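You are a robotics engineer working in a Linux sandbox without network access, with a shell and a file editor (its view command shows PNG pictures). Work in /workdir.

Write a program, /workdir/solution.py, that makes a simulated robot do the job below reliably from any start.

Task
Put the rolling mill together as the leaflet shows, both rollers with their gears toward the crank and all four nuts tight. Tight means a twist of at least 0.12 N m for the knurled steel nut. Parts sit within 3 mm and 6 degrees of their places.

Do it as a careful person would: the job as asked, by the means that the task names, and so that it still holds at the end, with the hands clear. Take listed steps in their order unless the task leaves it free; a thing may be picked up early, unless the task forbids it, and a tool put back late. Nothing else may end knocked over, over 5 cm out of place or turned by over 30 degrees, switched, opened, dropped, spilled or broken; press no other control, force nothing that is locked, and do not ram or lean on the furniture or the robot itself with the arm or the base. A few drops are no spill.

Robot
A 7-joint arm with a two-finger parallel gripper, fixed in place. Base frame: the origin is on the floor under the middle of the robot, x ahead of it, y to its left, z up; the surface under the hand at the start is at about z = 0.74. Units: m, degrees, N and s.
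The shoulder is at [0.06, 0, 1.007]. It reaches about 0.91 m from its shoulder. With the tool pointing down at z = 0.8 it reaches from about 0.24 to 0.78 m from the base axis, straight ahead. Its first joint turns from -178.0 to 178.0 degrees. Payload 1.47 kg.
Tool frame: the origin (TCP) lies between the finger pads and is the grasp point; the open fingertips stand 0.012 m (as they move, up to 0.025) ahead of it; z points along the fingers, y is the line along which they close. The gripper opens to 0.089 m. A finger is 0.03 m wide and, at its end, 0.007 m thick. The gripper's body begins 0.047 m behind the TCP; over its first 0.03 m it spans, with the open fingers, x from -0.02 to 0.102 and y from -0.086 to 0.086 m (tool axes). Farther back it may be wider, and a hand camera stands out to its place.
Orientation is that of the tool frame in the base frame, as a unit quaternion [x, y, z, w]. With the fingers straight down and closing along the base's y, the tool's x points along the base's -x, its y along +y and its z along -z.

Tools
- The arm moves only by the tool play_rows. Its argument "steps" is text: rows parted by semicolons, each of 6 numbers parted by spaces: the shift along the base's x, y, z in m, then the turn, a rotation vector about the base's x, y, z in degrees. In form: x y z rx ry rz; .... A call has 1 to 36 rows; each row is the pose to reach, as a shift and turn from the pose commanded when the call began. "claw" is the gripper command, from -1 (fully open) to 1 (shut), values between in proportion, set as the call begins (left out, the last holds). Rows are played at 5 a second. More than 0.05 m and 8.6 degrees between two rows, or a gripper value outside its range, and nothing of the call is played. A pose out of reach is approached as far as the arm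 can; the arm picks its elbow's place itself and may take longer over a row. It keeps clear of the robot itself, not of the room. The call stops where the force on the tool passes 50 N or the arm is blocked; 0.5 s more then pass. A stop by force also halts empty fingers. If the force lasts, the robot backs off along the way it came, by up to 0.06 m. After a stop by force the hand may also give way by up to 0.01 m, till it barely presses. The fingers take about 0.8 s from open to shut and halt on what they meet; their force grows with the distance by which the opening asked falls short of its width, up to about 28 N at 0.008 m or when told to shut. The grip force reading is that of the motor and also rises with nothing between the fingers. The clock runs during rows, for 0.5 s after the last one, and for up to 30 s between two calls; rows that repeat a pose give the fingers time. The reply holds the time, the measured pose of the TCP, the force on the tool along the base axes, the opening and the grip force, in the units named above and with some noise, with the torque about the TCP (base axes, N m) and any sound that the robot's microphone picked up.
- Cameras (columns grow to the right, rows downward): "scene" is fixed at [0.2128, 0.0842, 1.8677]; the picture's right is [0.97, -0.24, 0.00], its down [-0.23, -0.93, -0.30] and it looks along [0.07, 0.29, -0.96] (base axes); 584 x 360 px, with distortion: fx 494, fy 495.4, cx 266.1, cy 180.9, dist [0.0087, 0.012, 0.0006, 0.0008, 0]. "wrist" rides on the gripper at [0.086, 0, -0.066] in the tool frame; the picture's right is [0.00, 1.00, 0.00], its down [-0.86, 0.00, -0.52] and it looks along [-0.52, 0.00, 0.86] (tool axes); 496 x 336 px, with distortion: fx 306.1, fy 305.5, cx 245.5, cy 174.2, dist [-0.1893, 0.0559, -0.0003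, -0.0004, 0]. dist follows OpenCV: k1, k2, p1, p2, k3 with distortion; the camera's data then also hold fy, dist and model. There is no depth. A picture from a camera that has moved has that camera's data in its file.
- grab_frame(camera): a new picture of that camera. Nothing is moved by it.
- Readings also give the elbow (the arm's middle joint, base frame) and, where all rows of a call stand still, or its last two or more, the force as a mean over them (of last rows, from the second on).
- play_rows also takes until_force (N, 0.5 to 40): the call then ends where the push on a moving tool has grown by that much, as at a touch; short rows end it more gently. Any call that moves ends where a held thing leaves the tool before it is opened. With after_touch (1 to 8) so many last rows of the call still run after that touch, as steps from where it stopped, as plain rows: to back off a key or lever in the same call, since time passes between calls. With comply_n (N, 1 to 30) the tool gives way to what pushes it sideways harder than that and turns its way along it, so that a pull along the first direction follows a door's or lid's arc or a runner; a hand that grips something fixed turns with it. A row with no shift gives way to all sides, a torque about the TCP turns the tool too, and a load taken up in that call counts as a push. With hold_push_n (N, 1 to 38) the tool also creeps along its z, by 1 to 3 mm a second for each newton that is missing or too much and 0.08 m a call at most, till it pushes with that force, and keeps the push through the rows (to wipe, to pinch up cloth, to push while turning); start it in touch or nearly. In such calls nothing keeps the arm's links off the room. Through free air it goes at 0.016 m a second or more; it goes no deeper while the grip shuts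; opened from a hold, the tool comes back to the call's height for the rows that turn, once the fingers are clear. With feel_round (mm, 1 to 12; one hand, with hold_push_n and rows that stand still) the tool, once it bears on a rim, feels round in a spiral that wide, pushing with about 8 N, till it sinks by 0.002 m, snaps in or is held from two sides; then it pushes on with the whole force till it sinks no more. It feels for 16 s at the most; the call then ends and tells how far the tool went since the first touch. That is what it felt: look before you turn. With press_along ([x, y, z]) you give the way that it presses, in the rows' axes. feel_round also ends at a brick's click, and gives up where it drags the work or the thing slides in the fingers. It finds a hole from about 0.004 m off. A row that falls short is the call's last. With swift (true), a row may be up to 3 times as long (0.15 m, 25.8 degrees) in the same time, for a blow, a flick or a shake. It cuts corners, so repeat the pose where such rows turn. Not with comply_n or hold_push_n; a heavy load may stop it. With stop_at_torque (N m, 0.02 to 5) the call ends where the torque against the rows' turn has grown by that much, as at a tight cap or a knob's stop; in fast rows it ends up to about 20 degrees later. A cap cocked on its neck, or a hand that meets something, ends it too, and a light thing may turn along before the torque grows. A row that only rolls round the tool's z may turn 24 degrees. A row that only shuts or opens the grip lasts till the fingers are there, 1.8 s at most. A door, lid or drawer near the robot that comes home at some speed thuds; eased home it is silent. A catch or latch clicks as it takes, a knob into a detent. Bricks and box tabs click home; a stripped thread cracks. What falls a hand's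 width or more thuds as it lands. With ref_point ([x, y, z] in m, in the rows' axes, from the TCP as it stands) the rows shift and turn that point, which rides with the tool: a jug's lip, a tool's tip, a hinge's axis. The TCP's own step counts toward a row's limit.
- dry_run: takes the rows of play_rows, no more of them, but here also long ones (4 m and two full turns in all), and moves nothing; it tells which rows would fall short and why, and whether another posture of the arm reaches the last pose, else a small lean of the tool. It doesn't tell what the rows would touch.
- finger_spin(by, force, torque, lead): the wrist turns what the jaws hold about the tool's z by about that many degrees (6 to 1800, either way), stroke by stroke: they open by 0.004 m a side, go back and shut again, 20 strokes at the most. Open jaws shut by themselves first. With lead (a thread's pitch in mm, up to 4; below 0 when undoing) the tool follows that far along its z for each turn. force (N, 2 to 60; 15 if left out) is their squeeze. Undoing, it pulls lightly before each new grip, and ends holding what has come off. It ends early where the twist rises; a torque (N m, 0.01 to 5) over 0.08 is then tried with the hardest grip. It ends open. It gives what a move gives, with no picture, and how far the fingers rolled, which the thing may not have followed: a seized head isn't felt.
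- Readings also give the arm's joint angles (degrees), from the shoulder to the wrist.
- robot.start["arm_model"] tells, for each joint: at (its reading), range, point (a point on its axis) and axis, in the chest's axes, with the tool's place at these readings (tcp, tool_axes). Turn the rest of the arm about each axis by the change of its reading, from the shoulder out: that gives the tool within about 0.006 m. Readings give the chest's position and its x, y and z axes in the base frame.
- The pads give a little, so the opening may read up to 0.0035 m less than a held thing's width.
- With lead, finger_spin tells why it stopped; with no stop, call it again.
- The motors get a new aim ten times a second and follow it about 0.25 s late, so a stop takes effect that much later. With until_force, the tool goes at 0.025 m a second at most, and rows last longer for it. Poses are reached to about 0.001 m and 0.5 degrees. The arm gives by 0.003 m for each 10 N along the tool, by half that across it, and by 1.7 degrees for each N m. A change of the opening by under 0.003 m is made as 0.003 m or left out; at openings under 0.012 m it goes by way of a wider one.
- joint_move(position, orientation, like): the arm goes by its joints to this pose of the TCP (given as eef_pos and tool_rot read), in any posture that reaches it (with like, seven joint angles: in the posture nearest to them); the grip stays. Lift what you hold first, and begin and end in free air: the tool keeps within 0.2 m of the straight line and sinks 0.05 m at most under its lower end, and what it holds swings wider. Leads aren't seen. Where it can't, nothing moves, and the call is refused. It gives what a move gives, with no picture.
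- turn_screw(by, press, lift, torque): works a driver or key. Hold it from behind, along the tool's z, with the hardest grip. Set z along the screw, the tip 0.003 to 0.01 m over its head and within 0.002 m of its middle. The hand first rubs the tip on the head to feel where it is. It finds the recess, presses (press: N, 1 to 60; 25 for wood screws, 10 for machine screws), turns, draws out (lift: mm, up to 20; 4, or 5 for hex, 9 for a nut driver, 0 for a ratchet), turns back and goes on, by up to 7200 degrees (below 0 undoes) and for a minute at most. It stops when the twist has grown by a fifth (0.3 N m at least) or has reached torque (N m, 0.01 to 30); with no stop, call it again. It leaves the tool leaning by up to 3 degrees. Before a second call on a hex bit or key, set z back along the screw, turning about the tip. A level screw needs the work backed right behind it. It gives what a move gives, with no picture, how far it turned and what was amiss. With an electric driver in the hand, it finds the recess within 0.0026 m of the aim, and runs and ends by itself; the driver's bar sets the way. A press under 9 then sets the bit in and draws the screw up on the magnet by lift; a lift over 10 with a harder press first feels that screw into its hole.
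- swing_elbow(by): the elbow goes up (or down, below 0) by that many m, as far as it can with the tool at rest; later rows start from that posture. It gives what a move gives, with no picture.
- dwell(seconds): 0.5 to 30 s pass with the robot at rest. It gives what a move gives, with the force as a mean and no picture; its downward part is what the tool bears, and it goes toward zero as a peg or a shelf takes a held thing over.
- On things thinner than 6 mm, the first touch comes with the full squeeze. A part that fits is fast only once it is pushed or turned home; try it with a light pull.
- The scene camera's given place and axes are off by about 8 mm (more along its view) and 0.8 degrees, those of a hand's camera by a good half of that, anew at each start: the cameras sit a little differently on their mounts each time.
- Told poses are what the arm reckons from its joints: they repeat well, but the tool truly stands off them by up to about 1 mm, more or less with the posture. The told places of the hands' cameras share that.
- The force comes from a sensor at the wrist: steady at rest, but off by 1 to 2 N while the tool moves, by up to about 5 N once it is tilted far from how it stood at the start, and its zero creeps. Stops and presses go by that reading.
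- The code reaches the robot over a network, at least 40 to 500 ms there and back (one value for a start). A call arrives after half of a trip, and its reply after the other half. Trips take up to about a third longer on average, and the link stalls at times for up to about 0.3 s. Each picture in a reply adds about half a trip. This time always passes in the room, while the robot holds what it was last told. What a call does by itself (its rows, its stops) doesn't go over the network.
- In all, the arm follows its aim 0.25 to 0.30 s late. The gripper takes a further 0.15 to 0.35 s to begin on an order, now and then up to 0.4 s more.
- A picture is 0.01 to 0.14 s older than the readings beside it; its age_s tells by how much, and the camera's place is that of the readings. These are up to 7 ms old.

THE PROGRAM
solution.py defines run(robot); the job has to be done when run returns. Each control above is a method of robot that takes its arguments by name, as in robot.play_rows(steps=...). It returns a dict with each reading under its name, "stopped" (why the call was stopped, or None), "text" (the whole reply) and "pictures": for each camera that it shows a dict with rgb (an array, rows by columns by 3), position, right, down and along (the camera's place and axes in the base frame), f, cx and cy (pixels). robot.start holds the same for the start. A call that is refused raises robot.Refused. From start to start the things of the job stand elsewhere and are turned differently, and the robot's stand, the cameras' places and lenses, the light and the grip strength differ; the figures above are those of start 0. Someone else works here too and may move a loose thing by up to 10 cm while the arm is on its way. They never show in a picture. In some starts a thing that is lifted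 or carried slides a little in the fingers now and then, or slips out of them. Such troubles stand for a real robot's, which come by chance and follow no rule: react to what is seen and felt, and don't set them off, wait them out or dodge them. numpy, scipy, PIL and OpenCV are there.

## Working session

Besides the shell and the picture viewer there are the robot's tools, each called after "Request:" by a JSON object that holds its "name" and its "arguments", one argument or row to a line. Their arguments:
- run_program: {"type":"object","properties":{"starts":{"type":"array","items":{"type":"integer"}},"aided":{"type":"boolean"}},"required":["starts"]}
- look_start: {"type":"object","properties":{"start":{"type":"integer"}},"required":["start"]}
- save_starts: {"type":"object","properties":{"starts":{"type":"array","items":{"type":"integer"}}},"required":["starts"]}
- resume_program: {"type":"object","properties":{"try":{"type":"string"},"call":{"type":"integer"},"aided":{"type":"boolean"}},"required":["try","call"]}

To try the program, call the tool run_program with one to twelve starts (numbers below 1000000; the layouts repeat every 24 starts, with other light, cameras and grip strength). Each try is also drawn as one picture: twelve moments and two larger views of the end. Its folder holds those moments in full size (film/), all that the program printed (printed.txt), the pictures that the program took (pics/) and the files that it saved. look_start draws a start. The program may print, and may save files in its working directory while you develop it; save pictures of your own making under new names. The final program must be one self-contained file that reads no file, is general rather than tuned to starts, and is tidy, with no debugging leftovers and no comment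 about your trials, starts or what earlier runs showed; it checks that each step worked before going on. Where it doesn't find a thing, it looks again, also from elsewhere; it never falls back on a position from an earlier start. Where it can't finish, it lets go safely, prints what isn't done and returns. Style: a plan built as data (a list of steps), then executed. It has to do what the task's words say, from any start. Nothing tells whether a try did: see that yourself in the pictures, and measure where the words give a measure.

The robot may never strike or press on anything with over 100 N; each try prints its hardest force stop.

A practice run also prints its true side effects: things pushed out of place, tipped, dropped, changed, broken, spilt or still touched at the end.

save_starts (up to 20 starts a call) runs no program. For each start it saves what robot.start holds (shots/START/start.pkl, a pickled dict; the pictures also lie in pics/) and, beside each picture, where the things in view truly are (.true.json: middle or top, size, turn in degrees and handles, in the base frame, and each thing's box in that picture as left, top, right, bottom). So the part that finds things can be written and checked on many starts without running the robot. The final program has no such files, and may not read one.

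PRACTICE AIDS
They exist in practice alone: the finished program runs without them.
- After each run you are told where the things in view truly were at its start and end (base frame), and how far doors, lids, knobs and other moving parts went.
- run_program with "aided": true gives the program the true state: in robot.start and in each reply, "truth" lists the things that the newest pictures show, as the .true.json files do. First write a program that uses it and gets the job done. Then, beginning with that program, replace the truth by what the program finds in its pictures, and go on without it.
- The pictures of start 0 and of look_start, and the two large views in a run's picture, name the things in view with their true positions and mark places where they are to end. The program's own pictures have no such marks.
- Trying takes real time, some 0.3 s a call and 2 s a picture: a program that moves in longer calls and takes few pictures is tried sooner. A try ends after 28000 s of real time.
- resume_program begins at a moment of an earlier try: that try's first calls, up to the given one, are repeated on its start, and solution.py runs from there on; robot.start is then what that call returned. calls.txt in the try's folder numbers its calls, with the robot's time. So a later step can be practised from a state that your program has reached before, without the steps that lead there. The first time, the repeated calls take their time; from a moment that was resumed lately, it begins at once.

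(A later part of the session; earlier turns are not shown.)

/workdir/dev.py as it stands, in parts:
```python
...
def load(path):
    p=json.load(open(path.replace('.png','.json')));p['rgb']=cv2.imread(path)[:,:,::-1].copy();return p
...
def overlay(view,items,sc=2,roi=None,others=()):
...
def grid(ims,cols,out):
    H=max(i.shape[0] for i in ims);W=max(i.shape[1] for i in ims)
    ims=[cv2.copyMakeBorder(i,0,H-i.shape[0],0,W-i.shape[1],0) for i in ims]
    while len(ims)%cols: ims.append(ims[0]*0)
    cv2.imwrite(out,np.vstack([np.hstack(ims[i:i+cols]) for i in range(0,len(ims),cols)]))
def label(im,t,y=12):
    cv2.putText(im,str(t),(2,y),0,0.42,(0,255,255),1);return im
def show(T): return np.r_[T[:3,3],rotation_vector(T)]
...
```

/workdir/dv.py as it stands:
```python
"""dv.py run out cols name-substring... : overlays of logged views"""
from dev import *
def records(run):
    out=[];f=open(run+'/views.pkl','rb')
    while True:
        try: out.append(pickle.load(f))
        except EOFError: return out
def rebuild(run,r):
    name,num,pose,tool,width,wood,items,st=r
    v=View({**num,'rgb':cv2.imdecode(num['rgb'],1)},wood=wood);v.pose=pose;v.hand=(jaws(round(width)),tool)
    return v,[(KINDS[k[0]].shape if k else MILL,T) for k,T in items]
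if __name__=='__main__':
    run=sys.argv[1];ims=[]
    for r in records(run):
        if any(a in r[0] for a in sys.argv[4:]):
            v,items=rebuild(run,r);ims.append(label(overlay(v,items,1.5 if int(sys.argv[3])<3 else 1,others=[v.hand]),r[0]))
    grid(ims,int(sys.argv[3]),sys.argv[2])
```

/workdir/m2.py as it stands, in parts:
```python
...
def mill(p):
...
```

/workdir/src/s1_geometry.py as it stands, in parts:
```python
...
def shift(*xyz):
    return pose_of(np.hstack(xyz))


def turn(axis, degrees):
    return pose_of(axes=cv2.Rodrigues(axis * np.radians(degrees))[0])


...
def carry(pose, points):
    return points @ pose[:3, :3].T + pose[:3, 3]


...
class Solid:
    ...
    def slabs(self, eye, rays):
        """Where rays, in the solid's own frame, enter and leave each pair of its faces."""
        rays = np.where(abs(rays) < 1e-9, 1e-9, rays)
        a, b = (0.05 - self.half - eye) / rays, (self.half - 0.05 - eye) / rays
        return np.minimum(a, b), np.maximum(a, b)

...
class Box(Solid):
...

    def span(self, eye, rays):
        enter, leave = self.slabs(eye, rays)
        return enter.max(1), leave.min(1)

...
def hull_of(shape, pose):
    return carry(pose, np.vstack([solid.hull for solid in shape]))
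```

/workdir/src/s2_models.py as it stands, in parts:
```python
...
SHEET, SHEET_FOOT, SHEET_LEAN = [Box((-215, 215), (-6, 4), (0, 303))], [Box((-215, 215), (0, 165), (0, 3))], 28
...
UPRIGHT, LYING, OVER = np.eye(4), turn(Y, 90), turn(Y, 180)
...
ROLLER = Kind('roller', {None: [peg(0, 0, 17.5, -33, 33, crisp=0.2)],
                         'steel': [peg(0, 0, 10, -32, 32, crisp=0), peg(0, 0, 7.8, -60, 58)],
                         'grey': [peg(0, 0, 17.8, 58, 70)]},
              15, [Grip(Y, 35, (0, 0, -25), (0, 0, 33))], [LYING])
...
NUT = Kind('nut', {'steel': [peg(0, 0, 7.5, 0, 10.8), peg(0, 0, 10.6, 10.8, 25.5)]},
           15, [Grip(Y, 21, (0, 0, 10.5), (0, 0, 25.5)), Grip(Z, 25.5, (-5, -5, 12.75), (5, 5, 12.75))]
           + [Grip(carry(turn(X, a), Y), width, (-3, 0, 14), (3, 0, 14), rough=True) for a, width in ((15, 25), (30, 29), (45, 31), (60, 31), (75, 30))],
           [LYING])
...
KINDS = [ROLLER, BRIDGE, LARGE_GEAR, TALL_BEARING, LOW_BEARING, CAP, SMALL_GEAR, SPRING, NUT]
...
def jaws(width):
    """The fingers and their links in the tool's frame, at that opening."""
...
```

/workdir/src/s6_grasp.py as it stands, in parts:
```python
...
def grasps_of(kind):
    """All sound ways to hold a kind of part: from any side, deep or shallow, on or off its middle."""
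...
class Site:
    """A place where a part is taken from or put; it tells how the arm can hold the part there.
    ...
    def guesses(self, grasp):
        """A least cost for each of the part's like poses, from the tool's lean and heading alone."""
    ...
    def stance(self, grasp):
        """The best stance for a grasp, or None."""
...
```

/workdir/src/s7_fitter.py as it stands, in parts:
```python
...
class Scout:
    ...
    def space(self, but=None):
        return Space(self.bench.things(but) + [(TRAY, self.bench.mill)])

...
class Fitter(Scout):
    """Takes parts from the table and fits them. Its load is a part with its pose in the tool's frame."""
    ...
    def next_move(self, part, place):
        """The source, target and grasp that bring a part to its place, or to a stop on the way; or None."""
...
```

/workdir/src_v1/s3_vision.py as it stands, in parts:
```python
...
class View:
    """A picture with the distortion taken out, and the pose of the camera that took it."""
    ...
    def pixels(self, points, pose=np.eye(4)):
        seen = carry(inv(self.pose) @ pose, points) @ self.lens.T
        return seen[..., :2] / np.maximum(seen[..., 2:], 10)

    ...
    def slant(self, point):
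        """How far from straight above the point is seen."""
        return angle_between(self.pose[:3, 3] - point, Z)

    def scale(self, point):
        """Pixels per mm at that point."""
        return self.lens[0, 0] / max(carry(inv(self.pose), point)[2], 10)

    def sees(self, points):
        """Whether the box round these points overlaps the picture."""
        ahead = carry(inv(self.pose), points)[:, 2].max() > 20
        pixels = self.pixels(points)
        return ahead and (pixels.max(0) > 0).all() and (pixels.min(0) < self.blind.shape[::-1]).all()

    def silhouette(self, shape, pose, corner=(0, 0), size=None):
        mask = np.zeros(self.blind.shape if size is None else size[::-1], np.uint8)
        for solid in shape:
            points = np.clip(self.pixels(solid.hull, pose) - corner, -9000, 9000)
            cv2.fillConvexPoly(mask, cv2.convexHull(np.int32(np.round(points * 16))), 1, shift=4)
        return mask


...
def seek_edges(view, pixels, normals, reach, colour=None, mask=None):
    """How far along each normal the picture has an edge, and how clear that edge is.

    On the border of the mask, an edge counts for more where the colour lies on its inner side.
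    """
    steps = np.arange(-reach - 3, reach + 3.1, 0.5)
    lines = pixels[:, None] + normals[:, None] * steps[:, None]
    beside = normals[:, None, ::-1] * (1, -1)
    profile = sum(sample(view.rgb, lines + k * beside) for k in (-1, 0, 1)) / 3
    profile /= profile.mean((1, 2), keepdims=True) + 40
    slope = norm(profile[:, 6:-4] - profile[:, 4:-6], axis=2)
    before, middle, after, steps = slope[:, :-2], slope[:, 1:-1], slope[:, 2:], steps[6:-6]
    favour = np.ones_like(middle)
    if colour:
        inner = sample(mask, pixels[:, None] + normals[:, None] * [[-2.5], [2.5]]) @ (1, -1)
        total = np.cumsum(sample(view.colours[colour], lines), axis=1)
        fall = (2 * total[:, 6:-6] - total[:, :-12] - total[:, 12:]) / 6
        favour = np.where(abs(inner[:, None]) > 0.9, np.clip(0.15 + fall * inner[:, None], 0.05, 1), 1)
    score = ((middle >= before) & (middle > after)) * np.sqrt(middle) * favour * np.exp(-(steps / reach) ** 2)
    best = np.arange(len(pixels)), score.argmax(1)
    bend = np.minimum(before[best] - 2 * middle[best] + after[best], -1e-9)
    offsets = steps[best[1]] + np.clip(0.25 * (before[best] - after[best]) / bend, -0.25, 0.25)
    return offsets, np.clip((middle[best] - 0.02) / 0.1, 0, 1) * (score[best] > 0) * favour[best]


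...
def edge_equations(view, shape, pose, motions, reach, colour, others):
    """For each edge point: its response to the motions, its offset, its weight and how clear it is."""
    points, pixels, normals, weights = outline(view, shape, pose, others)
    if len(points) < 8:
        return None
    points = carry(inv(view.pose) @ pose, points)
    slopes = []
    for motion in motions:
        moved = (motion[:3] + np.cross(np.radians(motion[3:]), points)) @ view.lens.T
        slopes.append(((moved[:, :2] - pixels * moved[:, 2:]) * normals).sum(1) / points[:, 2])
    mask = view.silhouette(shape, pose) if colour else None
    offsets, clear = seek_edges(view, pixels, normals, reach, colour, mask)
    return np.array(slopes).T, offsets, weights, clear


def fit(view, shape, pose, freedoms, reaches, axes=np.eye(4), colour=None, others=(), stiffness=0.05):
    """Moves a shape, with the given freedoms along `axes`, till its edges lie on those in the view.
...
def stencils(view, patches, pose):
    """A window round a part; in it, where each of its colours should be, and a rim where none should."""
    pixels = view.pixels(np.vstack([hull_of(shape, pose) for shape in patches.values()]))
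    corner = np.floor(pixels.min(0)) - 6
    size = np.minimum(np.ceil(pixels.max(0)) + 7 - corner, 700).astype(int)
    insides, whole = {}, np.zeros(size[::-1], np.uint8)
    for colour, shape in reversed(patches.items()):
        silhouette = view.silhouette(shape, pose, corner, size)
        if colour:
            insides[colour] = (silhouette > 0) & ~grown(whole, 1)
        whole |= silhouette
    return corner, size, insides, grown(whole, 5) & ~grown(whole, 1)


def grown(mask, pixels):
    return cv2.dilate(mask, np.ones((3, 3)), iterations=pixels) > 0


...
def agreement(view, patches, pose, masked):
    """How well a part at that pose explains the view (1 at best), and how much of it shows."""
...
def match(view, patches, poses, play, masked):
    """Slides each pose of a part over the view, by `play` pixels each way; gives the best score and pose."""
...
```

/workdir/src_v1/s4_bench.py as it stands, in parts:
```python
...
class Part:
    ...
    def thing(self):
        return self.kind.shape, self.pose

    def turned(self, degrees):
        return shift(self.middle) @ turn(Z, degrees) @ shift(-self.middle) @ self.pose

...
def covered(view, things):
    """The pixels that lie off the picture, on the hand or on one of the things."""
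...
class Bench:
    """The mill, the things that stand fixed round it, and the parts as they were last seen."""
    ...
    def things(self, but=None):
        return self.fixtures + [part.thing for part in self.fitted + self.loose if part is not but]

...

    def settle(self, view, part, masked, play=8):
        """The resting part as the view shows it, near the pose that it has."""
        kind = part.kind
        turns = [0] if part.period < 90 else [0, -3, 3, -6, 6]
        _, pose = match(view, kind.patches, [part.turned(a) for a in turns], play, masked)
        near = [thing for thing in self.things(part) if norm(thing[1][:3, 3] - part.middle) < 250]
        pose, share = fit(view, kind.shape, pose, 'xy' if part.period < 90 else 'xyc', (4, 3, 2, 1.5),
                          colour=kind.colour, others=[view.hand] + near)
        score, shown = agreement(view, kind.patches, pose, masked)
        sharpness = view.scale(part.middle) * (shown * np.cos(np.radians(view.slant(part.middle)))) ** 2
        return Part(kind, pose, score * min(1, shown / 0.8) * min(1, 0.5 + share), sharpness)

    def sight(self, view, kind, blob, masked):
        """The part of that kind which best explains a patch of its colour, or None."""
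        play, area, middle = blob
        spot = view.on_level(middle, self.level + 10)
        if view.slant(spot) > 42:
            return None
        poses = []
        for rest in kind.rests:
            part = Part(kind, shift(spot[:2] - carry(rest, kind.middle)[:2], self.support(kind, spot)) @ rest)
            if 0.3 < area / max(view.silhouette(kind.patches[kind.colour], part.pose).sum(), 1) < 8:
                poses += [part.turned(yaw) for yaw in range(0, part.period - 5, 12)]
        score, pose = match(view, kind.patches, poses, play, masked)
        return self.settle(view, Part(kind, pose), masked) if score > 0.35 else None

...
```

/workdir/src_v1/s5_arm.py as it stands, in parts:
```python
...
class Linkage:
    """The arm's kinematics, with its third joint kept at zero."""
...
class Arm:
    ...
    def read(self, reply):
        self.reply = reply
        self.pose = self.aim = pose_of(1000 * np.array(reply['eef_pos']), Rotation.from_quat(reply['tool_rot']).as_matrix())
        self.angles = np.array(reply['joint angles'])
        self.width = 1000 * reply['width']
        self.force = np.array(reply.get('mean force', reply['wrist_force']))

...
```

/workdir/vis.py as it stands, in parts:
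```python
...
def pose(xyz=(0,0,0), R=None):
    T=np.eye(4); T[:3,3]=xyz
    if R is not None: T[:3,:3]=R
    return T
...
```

View /workdir/v/a.png

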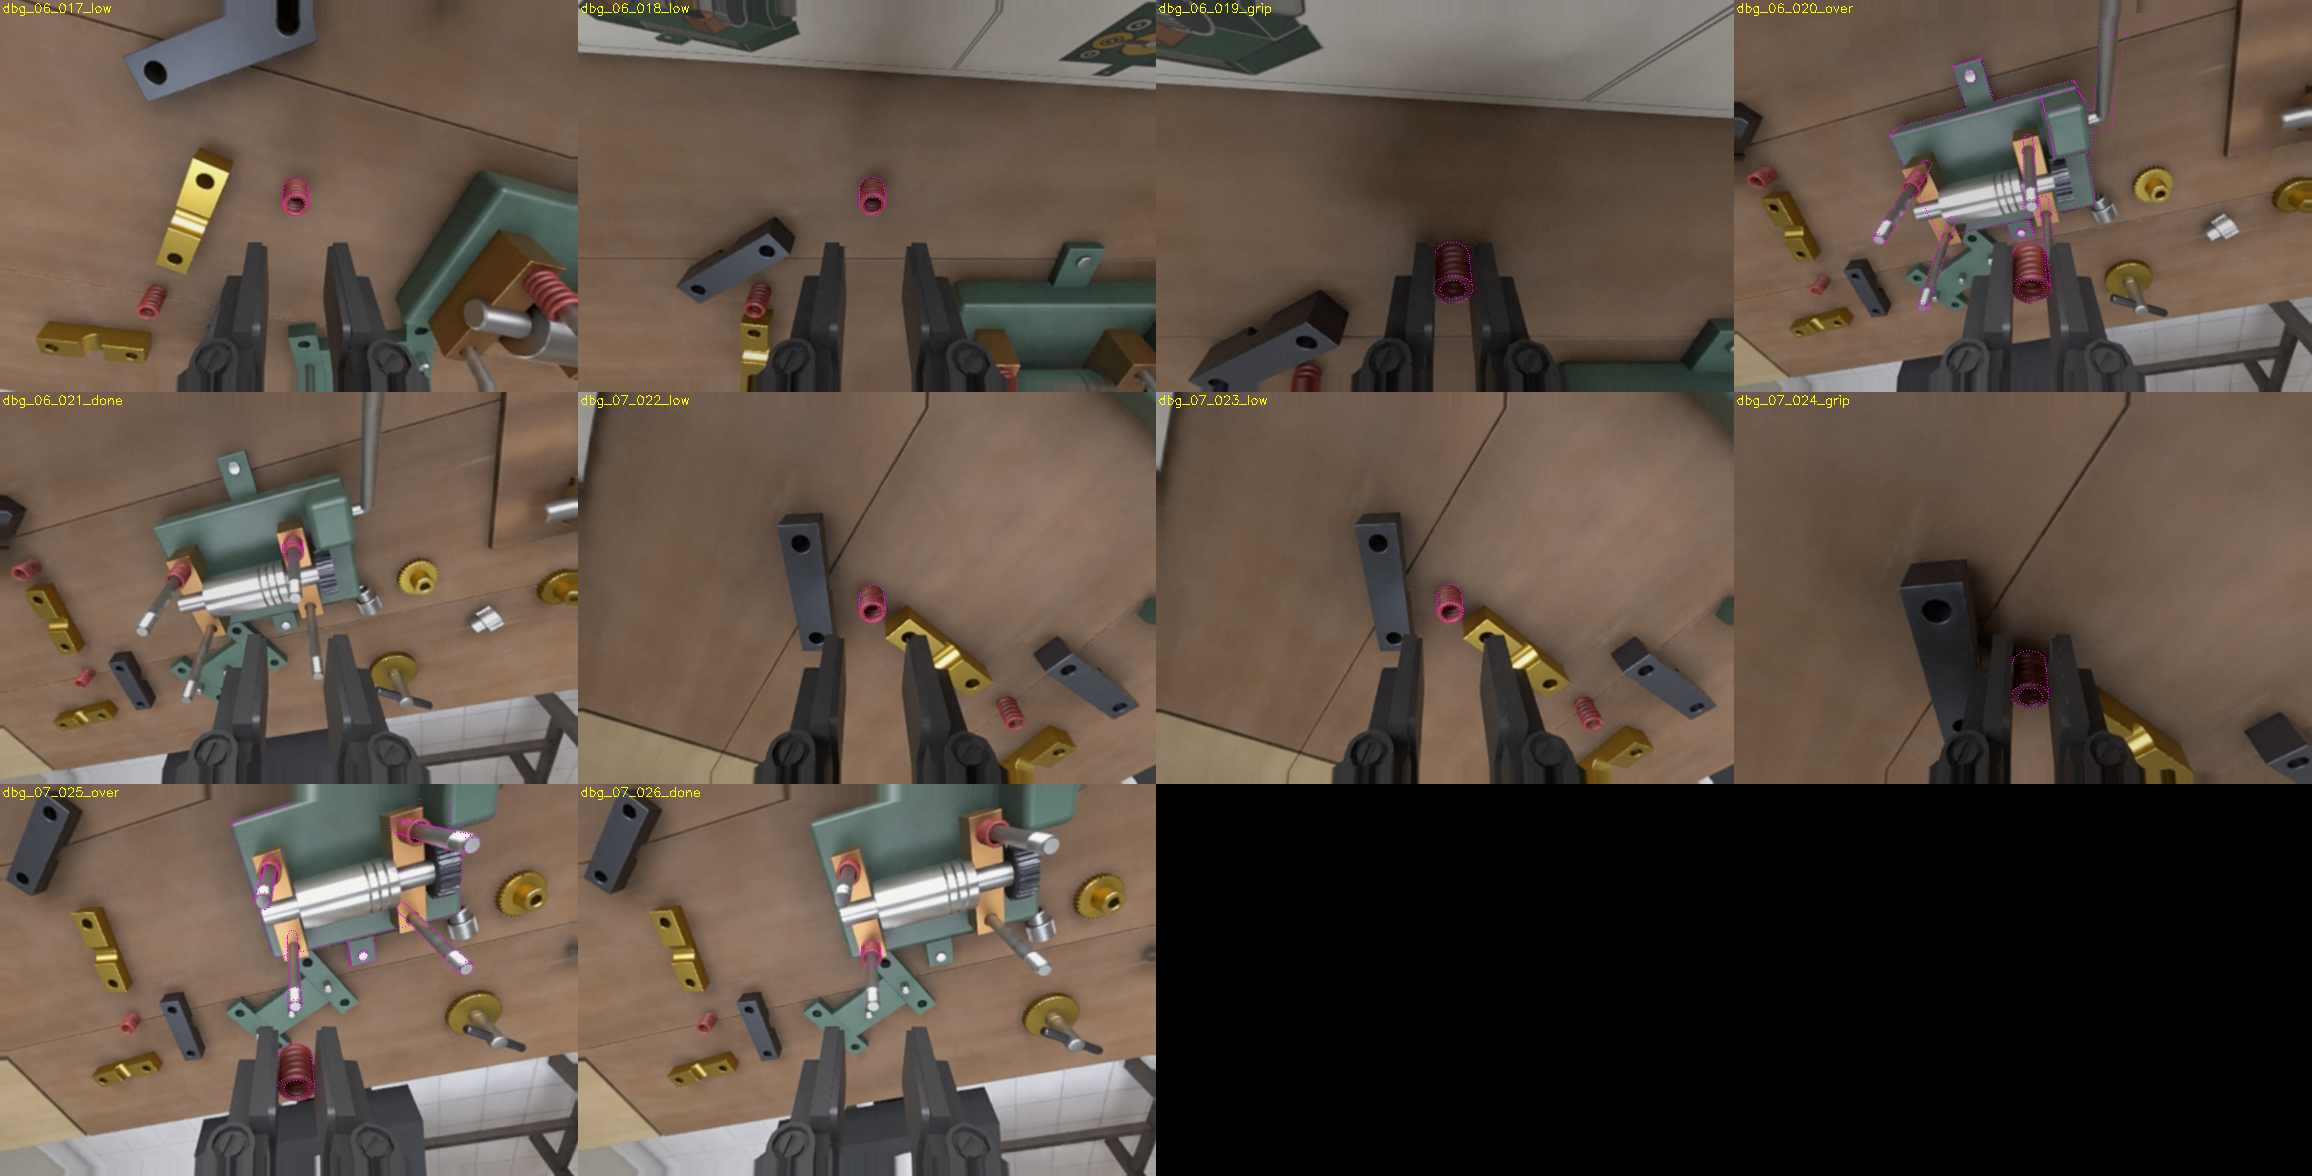

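```bash
cd /workdir && cat > t17.py <<'E'
"""re-fit logged low views"""
from dv import *
def bench_of(st):
    b=Bench(st['mill'])
    if st['sheet'] is not None: b.fixtures+=[(SHEET,st['sheet']),(SHEET_FOOT,st['sheet']@turn(X,SHEET_LEAN))]
    b.loose=[Part(KINDS[t[0]],*t[1:]) for t in st['loose']];b.fitted=[Part(KINDS[t[0]],*t[1:]) for t in st['fitted']]
    return b
def lows(runs,kinds,tag='low'):
    for run in runs:
        for r in records(run):
            if r[0].endswith(tag) and KINDS[r[6][0][0][0]] in kinds:
                v,items=rebuild(run,r);b=bench_of(r[7]);k=KINDS[r[6][0][0][0]]
                p=min([p for p in b.loose if p.kind is k],key=lambda p:norm(p.middle-carry(items[0][1],k.middle)))
                yield run,r[0],v,b,p,items[0][1]
if __name__=='__main__':
    ims=[]
    for run,name,v,b,p,T in lows(sorted(glob.glob('runs/014*')),[NUT]):
        c=v.pixels(p.middle)
        ims.append(label(overlay(v,[(p.kind.shape,T)],2.5,roi=(c[0],c[1],100,100)),run[-7:]+name[3:10]))
    grid(ims,7,'v/a.png')
E
python t17.py; ls runs/014_start1/pics | tail -3; ls runs/014_start1/pics | wc -l;  grep -n "step 23\|step 22" runs/014_start1/log.txt
```

```text
806_wrist.png
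808_wrist.json
808_wrist.png
376
```

View /workdir/v/a.png

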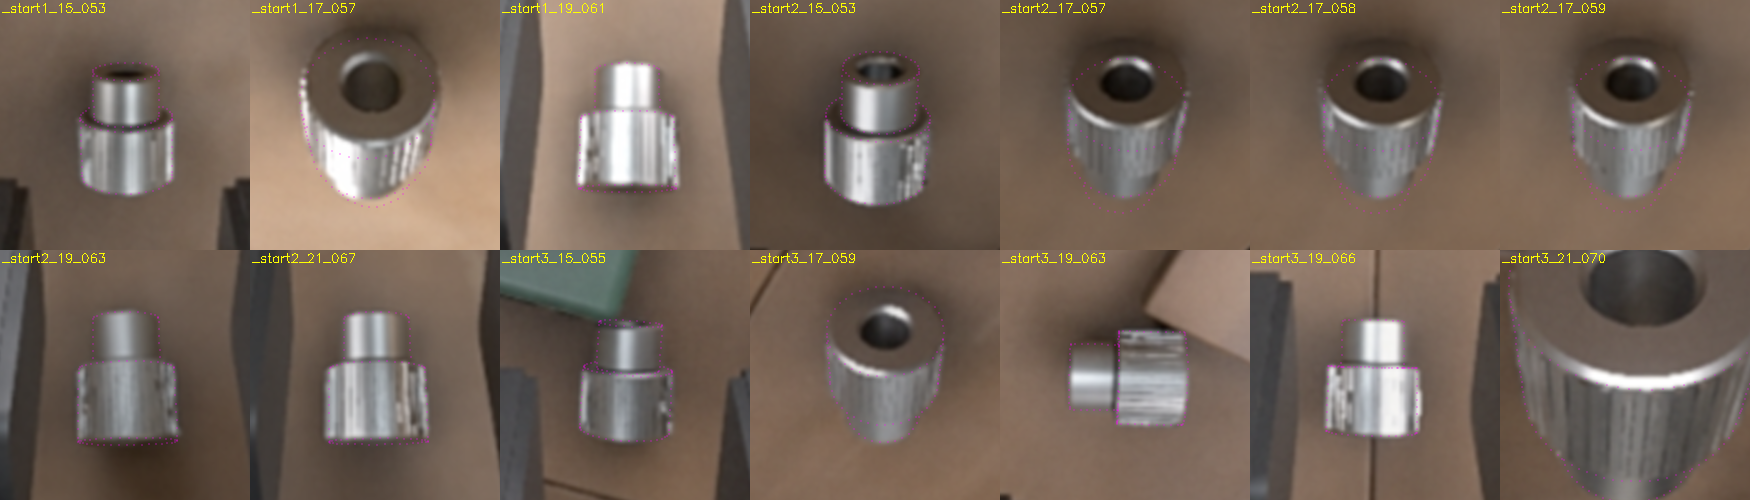

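```bash
cd /workdir && cp -r src src_v2 && python - <<'E'
import re
p='src/s3_vision.py';s=open(p).read()
s=s.replace('''    def silhouette(self, shape, pose, corner=(0, 0), size=None):
        mask = np.zeros(self.blind.shape if size is None else size[::-1], np.uint8)
        for solid in shape:
            points = np.clip(self.pixels(solid.hull, pose) - corner, -9000, 9000)
            cv2.fillConvexPoly(mask, cv2.convexHull(np.int32(np.round(points * 16))), 1, shift=4)
        return mask
''','''    def fill(self, hulls, pose, corner, size):
        mask = np.zeros(self.blind.shape if size is None else size[::-1], np.uint8)
        for hull in hulls:
            points = np.clip(self.pixels(hull, pose) - corner, -9000, 9000)
            cv2.fillConvexPoly(mask, cv2.convexHull(np.int32(np.round(points * 16))), 1, shift=4)
        return mask

    def silhouette(self, shape, pose, corner=(0, 0), size=None):
        return self.fill([solid.hull for solid in shape], pose, corner, size)

    def coat(self, shape, pose, corner=(0, 0), size=None):
        """The silhouette without the ends of lying rods, which mirror the table."""
        rods = [solid for solid in shape if isinstance(solid, Rod) and solid.half[2] > 1 and abs((pose @ solid.frame)[2, 2]) < 0.7]
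        ends = [end for rod in rods for end in rod.ends_facing(carry(inv(pose), self.pose[:3, 3]))]
        return self.silhouette(shape, pose, corner, size) & ~self.fill(ends, pose, corner, size)
''')
s=s.replace("mask = view.silhouette(shape, pose) if colour else None","mask = view.coat(shape, pose) if colour else None")
s=s.replace('''        silhouette = view.silhouette(shape, pose, corner, size)
        if colour:
            insides[colour] = (silhouette > 0) & ~grown(whole, 1)
        whole |= silhouette
''','''        if colour:
            insides[colour] = (view.coat(shape, pose, corner, size) > 0) & ~grown(whole, 1)
        whole |= view.silhouette(shape, pose, corner, size)
''')
open(p,'w').write(s)
p='src/s1_geometry.py';s=open(p).read()
s=s.replace('''    def span(self, eye, rays):
        enter, leave = self.slabs(eye, rays)
        a, b = (rays[:, :2] ** 2)''','''    def ends_facing(self, eye):
        along = carry(self.back, eye)[2]
        return [end for side, end in zip((-1, 1), np.split(self.hull, 2)) if side * along > self.half[2]]

    def span(self, eye, rays):
        enter, leave = self.slabs(eye, rays)
        a, b = (rays[:, :2] ** 2)''')
open(p,'w').write(s)
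E
cat > t18.py <<'E'
"""roller fits in all pictures vs known tray places"""
from t17 import *
def states(run):
    out={};f=open(run+'/states.pkl','rb')
    while True:
        try: s=pickle.load(f);out[s['step']]=s
        except EOFError: return out
def views_of(run,lo=0,hi=9999):
    S=states(run);st=S[2]['state']
    for f in sorted(glob.glob(run+'/pics/*_wrist.png')):
        n=int(os.path.basename(f).split('_')[0])
        if lo<=n<=hi:
            v=View(load(f),st['correction'],st['wood']);v.hand=(jaws(89),v.told@inv(st['mount']));yield n,v
def roller_cases():
    for run in ['runs/012_start0']+sorted(glob.glob('runs/014*')):
        S=states(run);b=bench_of(S[2]['state'])
        for n,v in views_of(run,0,S[4]['calls']+14):
            for w in(-7,67):
                T=b.mill@shift(300,w,25)@LYING;p=Part(ROLLER,T)
                m=covered(v,b.fixtures)
                if v.sees(hull_of(*p.thing)) and v.slant(p.middle)<40 and agreement(v,ROLLER.patches,T,m)[1]>.95 and agreement(v,ROLLER.patches,T,m)[0]>.3: yield run,n,v,b,p,m
if __name__=='__main__':
    rng=np.random.default_rng(0);ims=[]
    for run,n,v,b,p,m in roller_cases():
        b.loose=[]
        q=b.settle(v,Part(ROLLER,shift(*rng.normal(0,1.5,2),0)@p.turned(rng.normal(0,2))),m)
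        d=show(inv(b.mill)@q.pose@inv(LYING)@shift(0,0,0))-show(inv(b.mill)@p.pose@inv(LYING))
        print(run[-7:],n,'slant %.0f scale %.2f'%(v.slant(p.middle),v.scale(p.middle)),d[[0,1,5]],'%.2f'%q.score)
        c=v.pixels(p.middle);ims.append(label(overlay(v,[q.thing],2,roi=(c[0],c[1],150,150)),f'{run[-1]} {n}'))
    grid(ims[:24],6,'v/a.png')
E
python t18.py
```

```text
_start0 28 slant 26 scale 0.98 [ 0.91  3.45 -2.96] 0.87
_start0 30 slant 28 scale 0.98 [ 0.18 -1.1  -0.02] 0.92
_start0 34 slant 22 scale 0.98 [ 0.14  2.34 -1.42] 0.90
_start0 37 slant 18 scale 0.98 [ 0.49 -1.72  0.87] 0.95
_start1 28 slant 27 scale 1.01 [-0.43 -0.94  0.46] 0.89
_start1 30 slant 29 scale 1.01 [ 0.04 -0.5  -0.1 ] 0.89
_start1 34 slant 22 scale 1.01 [-0.02  0.72  0.52] 0.90
_start1 37 slant 19 scale 1.01 [-0.14 -0.46  0.07] 0.88
_start2 29 slant 28 scale 1.03 [ 0.73  3.65 -3.54] 0.85
_start2 31 slant 29 scale 1.03 [ 0.26 -1.17 -0.  ] 0.84
_start2 35 slant 22 scale 1.03 [-0.04 -0.18 -0.35] 0.88
_start2 39 slant 20 scale 1.02 [ 0.9   2.32 -2.11] 0.86
_start3 0 slant 39 scale 0.63 [-1.09  6.4  -6.34] 0.83
_start3 2 slant 39 scale 0.63 [-1.17  6.32 -6.25] 0.83
_start3 30 slant 27 scale 1.01 [-0.55  3.62 -3.58] 0.82
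_start3 32 slant 28 scale 1.01 [-0.71 -0.34  0.37] 0.89
_start3 35 slant 21 scale 1.00 [-0.41  0.82 -0.36] 0.94
_start4 0 slant 28 scale 0.73 [ 0.31  2.94 -2.73] 0.87
_start4 0 slant 33 scale 0.67 [ 0.27 -0.36  0.09] 0.90
_start4 29 slant 27 scale 0.98 [-0.41 -0.21  0.4 ] 0.84
_start4 33 slant 29 scale 0.98 [-0.09 -0.42  0.2 ] 0.86
_start4 35 slant 21 scale 0.99 [-0.18 -0.08  0.17] 0.87
_start4 39 slant 18 scale 0.98 [-0.16  2.33 -2.  ] 0.86
```

View /workdir/v/a.png

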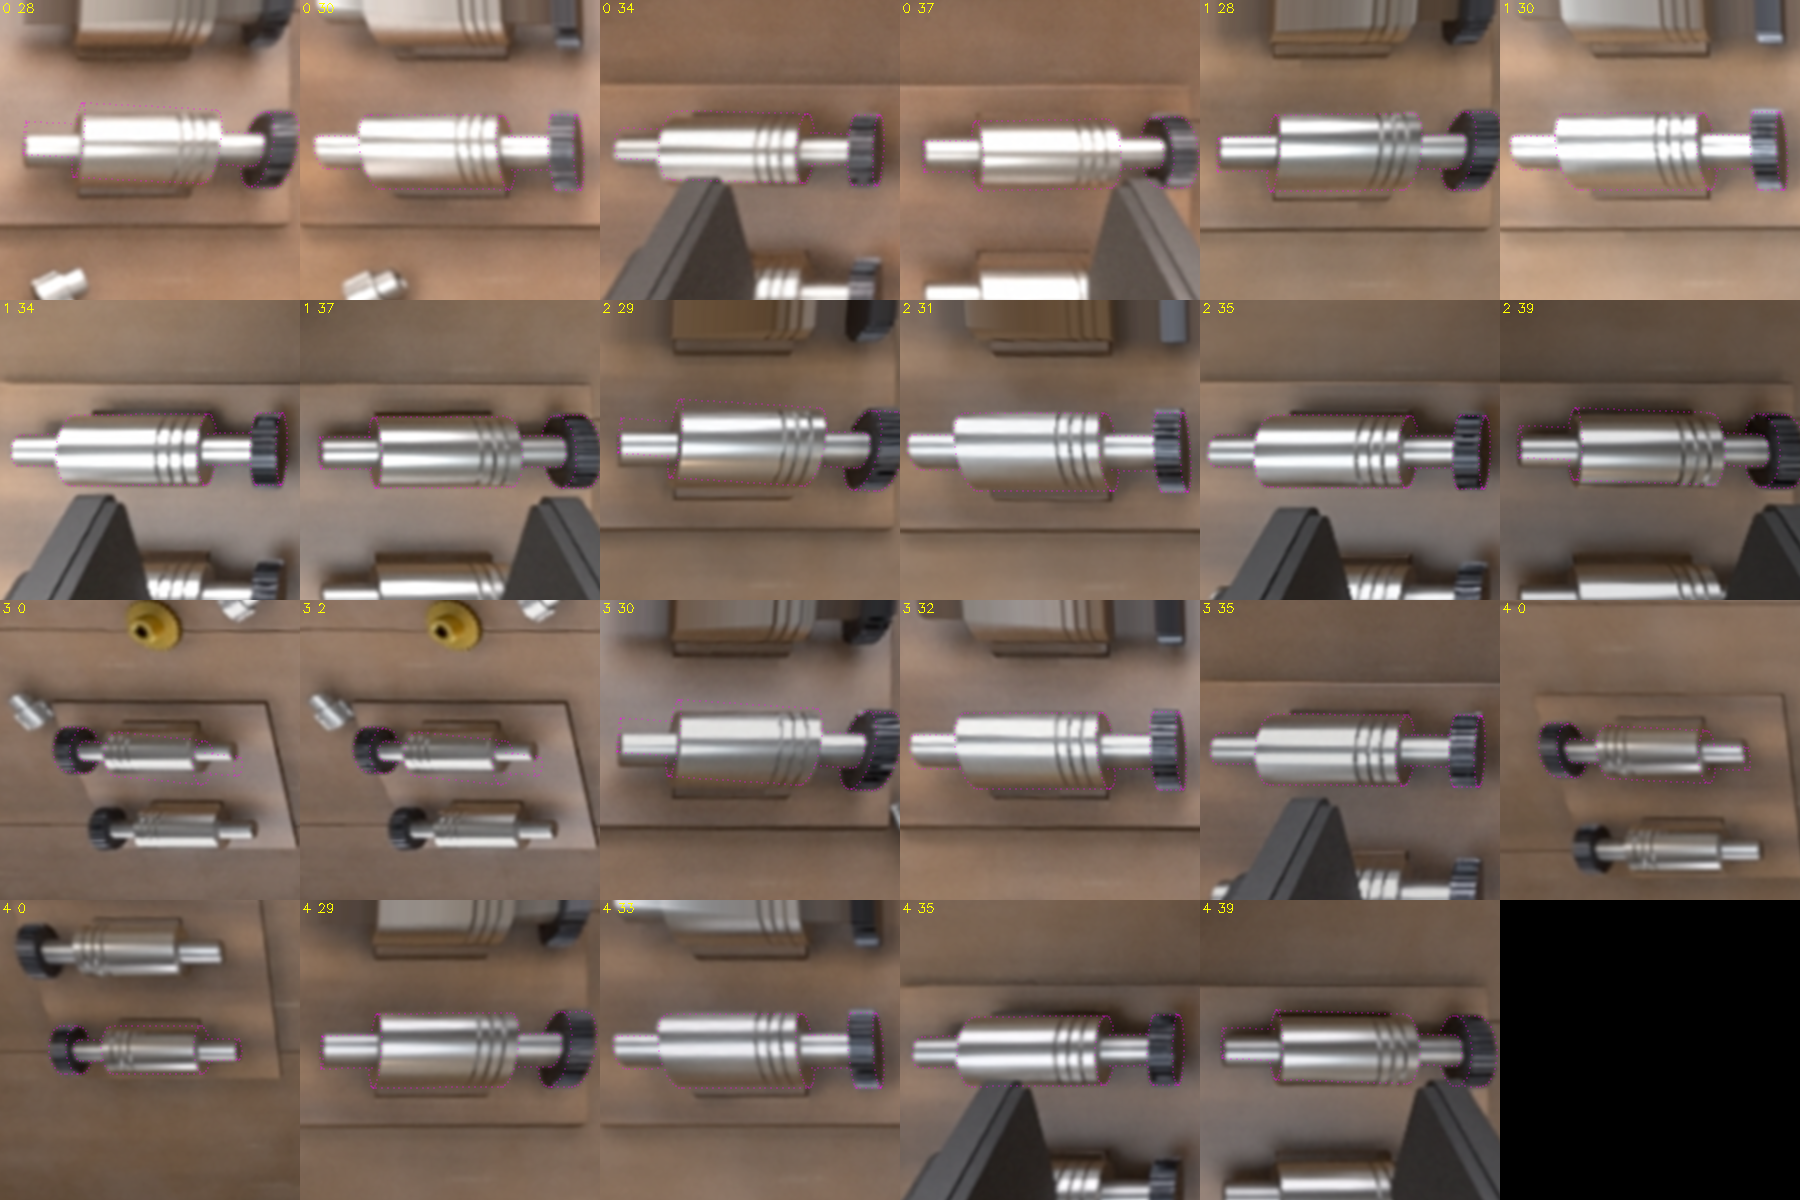

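```bash
cd /workdir && cat > t19.py <<'E'
from t18 import *
rng=np.random.default_rng(0)
for run,n,v,b,p,m in roller_cases():
    b.loose=[];k=ROLLER
    q=Part(ROLLER,shift(*rng.normal(0,1.5,2),0)@p.turned(rng.normal(0,2)))
    out=[]
    for col in (k.colour,None):
        res=[]
        for a in (0,-3,3,-6,6):
            _,T=match(v,k.patches,[q.turned(a)],8,m)
            for reaches in ((4,3,2,1.5),):
                T2,sh=fit(v,k.shape,T,'xyc',reaches,colour=col,others=[v.hand]);res.append((sh,agreement(v,k.patches,T2,m)[0],T2))
        best=max(res,key=lambda r:r[0]+.5*r[1])
        Tt,sht=fit(v,k.shape,p.pose,'xyc',(2,1.5),colour=col,others=[v.hand])
        e=lambda T:(show(inv(b.mill)@T@inv(LYING))-show(inv(b.mill)@p.pose@inv(LYING)))[[0,1,5]].round(1)
        out.append(f'{e(best[2])} {best[0]:.2f} {best[1]:.2f} | true {e(Tt)} {sht:.2f} {agreement(v,k.patches,Tt,m)[0]:.2f}')
    print(run[-1],n,' || '.join(out))
E
python t19.py
```

```text
0 28 [ 0.7 -0.4  0.4] 0.62 0.85 | true [ 0.7 -0.4  0.4] 0.62 0.84 || [ 0.6 -0.4  0.4] 0.72 0.85 | true [ 0.5 -0.3  0.4] 0.71 0.85
0 30 [ 0.2 -1.1 -0. ] 0.73 0.92 | true [ 0.2 -1.1 -0. ] 0.72 0.92 || [ 0.2 -1.1 -0.1] 0.80 0.92 | true [ 0.2 -1.1 -0.1] 0.80 0.92
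0 34 [-0.  -1.6  0.9] 0.59 0.93 | true [-0.1  0.5 -0.5] 0.59 0.94 || [ 0.  -1.7  1.1] 0.65 0.92 | true [-0.  -0.4  0.1] 0.68 0.94
0 37 [ 0.5 -1.8  0.9] 0.53 0.95 | true [ 0.3  1.1 -1.8] 0.48 0.94 || [ 0.3 -1.8  0.8] 0.63 0.95 | true [ 0.3  0.  -0.7] 0.56 0.97
1 28 [-0.4 -0.9  0.5] 0.63 0.89 | true [-0.4 -0.9  0.4] 0.63 0.89 || [-0.5 -0.5  0. ] 0.69 0.89 | true [-0.5 -0.5  0. ] 0.68 0.89
1 30 [ 0.  -0.5 -0.1] 0.68 0.89 | true [ 0.  -0.5 -0.1] 0.67 0.89 || [ 0.1 -0.4 -0.3] 0.80 0.90 | true [ 0.1 -0.4 -0.2] 0.78 0.90
1 34 [-0.   0.7  0.5] 0.64 0.90 | true [-0.1  0.1 -0.1] 0.66 0.90 || [-0.1 -0.  -0.2] 0.77 0.90 | true [-0.1 -0.  -0.1] 0.78 0.90
1 37 [-0.1 -0.5  0.1] 0.68 0.88 | true [-0.1 -0.4  0.1] 0.68 0.88 || [-0.2 -0.4  0.1] 0.75 0.88 | true [-0.2 -0.4  0.1] 0.74 0.88
2 29 [ 0.5 -0.2  0.4] 0.60 0.81 | true [ 0.5 -0.2  0.4] 0.60 0.81 || [ 0.5  0.4 -0.2] 0.71 0.83 | true [ 0.5  0.4 -0.2] 0.71 0.83
2 31 [ 0.3 -1.2 -0. ] 0.73 0.84 | true [ 0.1 -0.8  0.4] 0.65 0.87 || [ 0.4 -1.1 -0.3] 0.87 0.84 | true [ 0.3 -0.9 -0. ] 0.78 0.86
2 35 [-0.  -0.2 -0.4] 0.67 0.88 | true [-0.  -0.1 -0.4] 0.67 0.88 || [-0.  -0.3 -0.3] 0.79 0.88 | true [-0.  -0.3 -0.3] 0.78 0.88
2 39 [ 0.9  2.3 -2.1] 0.60 0.86 | true [ 0.6 -0.2  0.1] 0.59 0.81 || [ 0.9  2.3 -2.1] 0.67 0.86 | true [ 0.6 -0.1  0.1] 0.68 0.82
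3 0 [-1.4 -0.8  0.3] 0.70 0.72 | true [-1.2 -0.9  0.5] 0.68 0.70 || [-1.4 -1.   0.5] 0.75 0.71 | true [-1.4 -0.9  0.5] 0.76 0.71
3 2 [-1.2 -0.9  0.5] 0.70 0.71 | true [-1.3 -1.   0.5] 0.69 0.70 || [-1.6 -1.   0.5] 0.79 0.73 | true [-1.5 -0.9  0.4] 0.78 0.73
3 30 [-0.9 -0.5  0.1] 0.58 0.82 | true [-0.9 -0.5  0.2] 0.60 0.82 || [-0.9 -0.2 -0.1] 0.75 0.83 | true [-0.9 -0.1 -0.2] 0.70 0.83
3 32 [-0.8  0.4  1. ] 0.61 0.90 | true [-0.7 -0.5  0.2] 0.64 0.89 || [-0.7  0.   0.1] 0.73 0.90 | true [-0.6 -0.4 -0.1] 0.73 0.89
3 35 [-0.4  0.8 -0.3] 0.64 0.95 | true [-0.5  0.6 -0.3] 0.63 0.94 || [-0.4  0.4 -0. ] 0.71 0.94 | true [-0.4  0.4 -0.1] 0.72 0.95
4 0 [ 0.2 -0.5  0.5] 0.71 0.83 | true [ 0.2 -0.5  0.4] 0.69 0.83 || [ 0.1 -0.5  0.5] 0.80 0.83 | true [ 0.1 -0.5  0.4] 0.80 0.83
4 0 [ 0.3 -0.4  0.1] 0.64 0.90 | true [ 0.3 -0.3  0.1] 0.64 0.90 || [ 0.2 -0.3  0.2] 0.72 0.90 | true [ 0.1 -0.3  0.2] 0.72 0.90
4 29 [-0.4 -0.2  0.4] 0.65 0.84 | true [-0.4 -0.2  0.4] 0.65 0.85 || [-0.5 -0.2  0.3] 0.73 0.84 | true [-0.5 -0.2  0.4] 0.71 0.85
4 33 [-0.1 -0.4  0.2] 0.67 0.86 | true [-0.1 -0.4  0.2] 0.70 0.86 || [-0.  -0.2 -0.1] 0.87 0.87 | true [-0.  -0.  -0.2] 0.84 0.87
4 35 [-0.2 -0.1  0.2] 0.61 0.87 | true [-0.2 -0.   0.1] 0.63 0.86 || [-0.1 -0.1  0.1] 0.73 0.86 | true [-0.1 -0.1  0.1] 0.73 0.86
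4 39 [-0.  -0.   0.3] 0.58 0.82 | true [-0.  -0.1  0.3] 0.58 0.82 || [-0.2 -0.1  0.4] 0.70 0.82 | true [-0.2 -0.1  0.4] 0.70 0.82
```

```bash
cd /workdir && python - <<'E'
p='src/s4_bench.py';s=open(p).read()
old=s[s.index("    def settle(self"):s.index("    def sight(self")]
new='''    def settle(self, view, part, masked, play=8):
        """The resting part as the view shows it: the best of several fits near the pose that it has."""
        kind, fits = part.kind, []
        turns, freedoms = ([0], 'xy') if part.period < 90 else ([0, -3, 3, -6, 6], 'xyc')
        near = [view.hand] + [thing for thing in self.things(part) if norm(thing[1][:3, 3] - part.middle) < 250]
        for pose in [part.pose] + [match(view, kind.patches, [part.turned(a)], play, masked)[1] for a in turns]:
            pose, share = fit(view, kind.shape, pose, freedoms, (4, 3, 2, 1.5), colour=kind.colour, others=near)
            fits.append((share, *agreement(view, kind.patches, pose, masked), pose))
        share, score, shown, pose = max(fits, key=lambda found: found[0] + found[1] / 2)
        sharpness = view.scale(part.middle) * (shown * np.cos(np.radians(view.slant(part.middle)))) ** 2
        return Part(kind, pose, score * min(1, shown / 0.8) * min(1, 0.5 + share), sharpness)

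'''
open(p,'w').write(s.replace(old,new))
E
cat > t20.py <<'E'
from t17 import *
for run,name,v,b,p,T in lows(['runs/012_start0']+sorted(glob.glob('runs/014*')),[NUT,ROLLER]):
    q=b.settle(v,p,covered(v,b.things(but=p)),12)
    print(run[-1],name,p.kind.name,'old',carry(T,p.kind.middle)-p.middle,'new',q.middle-p.middle,'%.2f'%q.score, (carry(inv(b.mill),q.middle).round(1) if p.kind is ROLLER else ''))
E
python t20.py
cat > t21.py <<'E'
from t18 import *
class R: pass
def fitter_of(run,step):
    S=states(run)[step];f=Fitter.__new__(Fitter);f.bench=bench_of(S['state']);f.arm=R();f.arm.linkage=Linkage(S['start']);f.load=None;return f
if __name__=='__main__':
    f=fitter_of('runs/014_start1',21);b=f.bench
    for p in b.loose: print(p.kind.name,show(inv(b.mill)@p.pose),carry(inv(b.mill),p.middle),p.score, (inv(b.mill)@p.pose)[:3,2])
    print(carry(inv(b.mill),f.arm.linkage.shoulder),show(inv(b.mill)@b.fixtures[1][1]))
    p=[p for p in b.loose if p.kind is NUT][0]
    t=time.time();m=f.next_move(p,b.mill@shift(45,-30,125));print(m and (m[1].role,m[2].width),time.time()-t)
    src=Site('source',NUT,p.pose,f.space(but=p),b.level,f.arm.linkage)
    ok=[(g,src.stance(g)) for g in grasps_of(NUT) if np.isfinite(src.guesses(g).min())]
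    print(len(ok),[(g.width,round(g.cost+s.cost,1)) for g,s in ok if s][:20])
    ims=[]
    for n,v in views_of('runs/014_start1',545,900):
        if v.sees(hull_of(*p.thing)) and len(ims)<3: ims.append(label(overlay(v,b.things(),1.3),n))
    grid(ims,3,'v/a.png')
E
OMP_NUM_THREADS=1 python t21.py
```

```text
0 dbg_04_009_low roller old [0.82 0.88 0.  ] new [1.4 1.5 0. ] 0.92 [304.9  67.8  25.3]
0 dbg_11_037_low roller old [0.96 0.62 0.  ] new [0.92 0.66 0.  ] 0.93 [305.1  -7.2  25.3]
0 dbg_15_053_low nut old [1.09 0.64 0.  ] new [0.92 0.59 0.  ] 0.93 
0 dbg_17_057_low nut old [0.43 1.7  0.  ] new [0.42 1.71 0.  ] 0.87 
0 dbg_19_061_low nut old [-1.02 -0.83  0.  ] new [-1.02 -0.83  0.  ] 0.89 
0 dbg_21_065_low nut old [ 0.86 -0.87  0.  ] new [ 0.98 -0.93  0.  ] 0.90 
1 dbg_04_009_low roller old [-1.5   1.89  0.  ] new [0.54 0.86 0.  ] 0.91 [304.6  -6.9  25.3]
1 dbg_11_037_low roller old [1.7  1.52 0.  ] new [1.07 0.89 0.  ] 0.88 [304.9  67.2  25.3]
1 dbg_15_053_low nut old [ 0.47 -0.17  0.  ] new [ 0.38 -0.27  0.  ] 0.88 
1 dbg_17_057_low nut old [0.05 3.83 0.  ] new [1.14 0.17 0.  ] 0.88 
1 dbg_19_061_low nut old [ 0.19 -0.32  0.  ] new [ 0.21 -0.39  0.  ] 0.89 
2 dbg_04_009_low roller old [1.42 1.04 0.  ] new [0.9  0.49 0.  ] 0.83 [305.2  66.8  25.3]
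2 dbg_11_037_low roller old [-1.53 -1.92  0.  ] new [-1.94 -2.08  0.  ] 0.83 [305.1  -7.2  25.3]
2 dbg_15_053_low nut old [-0.08 -0.76  0.  ] new [-0.2  -0.64  0.  ] 0.92 
2 dbg_17_057_low nut old [-5.25  3.05  0.  ] new [-0.17  0.45  0.  ] 0.93 
2 dbg_17_058_low nut old [-5.62  2.13  0.  ] new [-0.59 -0.34  0.  ] 0.93 
2 dbg_17_059_low nut old [-5.58  2.13  0.  ] new [-0.53 -0.33  0.  ] 0.93 
2 dbg_19_063_low nut old [-0.31 -0.36  0.  ] new [-0.33 -0.38  0.  ] 0.80 
2 dbg_21_067_low nut old [-0.34  0.12  0.  ] new [-0.39  0.14  0.  ] 0.72 
3 dbg_04_009_low roller old [-0.32 -0.63  0.  ] new [-0.29 -0.51  0.  ] 0.92 [304.9  67.4  25.3]
3 dbg_11_039_low roller old [ 2.   -0.69  0.  ] new [ 1.35 -0.58  0.  ] 0.93 [304.9  -6.9  25.3]
3 dbg_15_055_low nut old [-0.04 -0.34  0.  ] new [-0.05 -0.34  0.  ] 0.91 
3 dbg_17_059_low nut old [-1.11 -1.07  0.  ] new [-0.98 -0.93  0.  ] 0.93 
3 dbg_19_063_low nut old [ 0.33 -0.21  0.  ] new [ 0.34 -0.22  0.  ] 0.86 
3 dbg_19_066_low nut old [-0.88  0.2   0.  ] new [-0.78  0.2   0.  ] 0.90 
3 dbg_21_070_low nut old [ 0.55 -0.67  0.  ] new [ 0.09 -0.82  0.  ] 0.78 
4 dbg_04_009_low roller old [-0.5  5.1  0. ] new [-2.99  0.19  0.  ] 0.75 [304.8  66.9  25.3]
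4 dbg_04_012_low roller old [-2.58 -0.4   0.  ] new [-2.6  -0.25  0.  ] 0.76 [305.1  -6.9  25.3]
large gear [ 213.91 -166.62    0.      0.      0.     45.4 ] [ 213.91 -166.62   25.75] 0.75058866 [0. 0. 1.]
small gear [ 83.12 115.73   0.     0.     0.    44.98] [ 83.12 115.73  12.  ] 0.9758999 [0. 0. 1.]
small gear [102.59 -67.75   0.     0.     0.    44.98] [102.59 -67.75  12.  ] 0.89775586 [0. 0. 1.]
nut [139.44 129.63  10.6  -78.54  62.79  78.54] [136.64 142.07  10.6 ] 0.6273235 [-0.22  0.98  0.  ]
[ -77.68 -525.15  267.81] [-43.   200.     0.   -28.     0.4   -1.61]
None 6.654678106307983
2988 []
```

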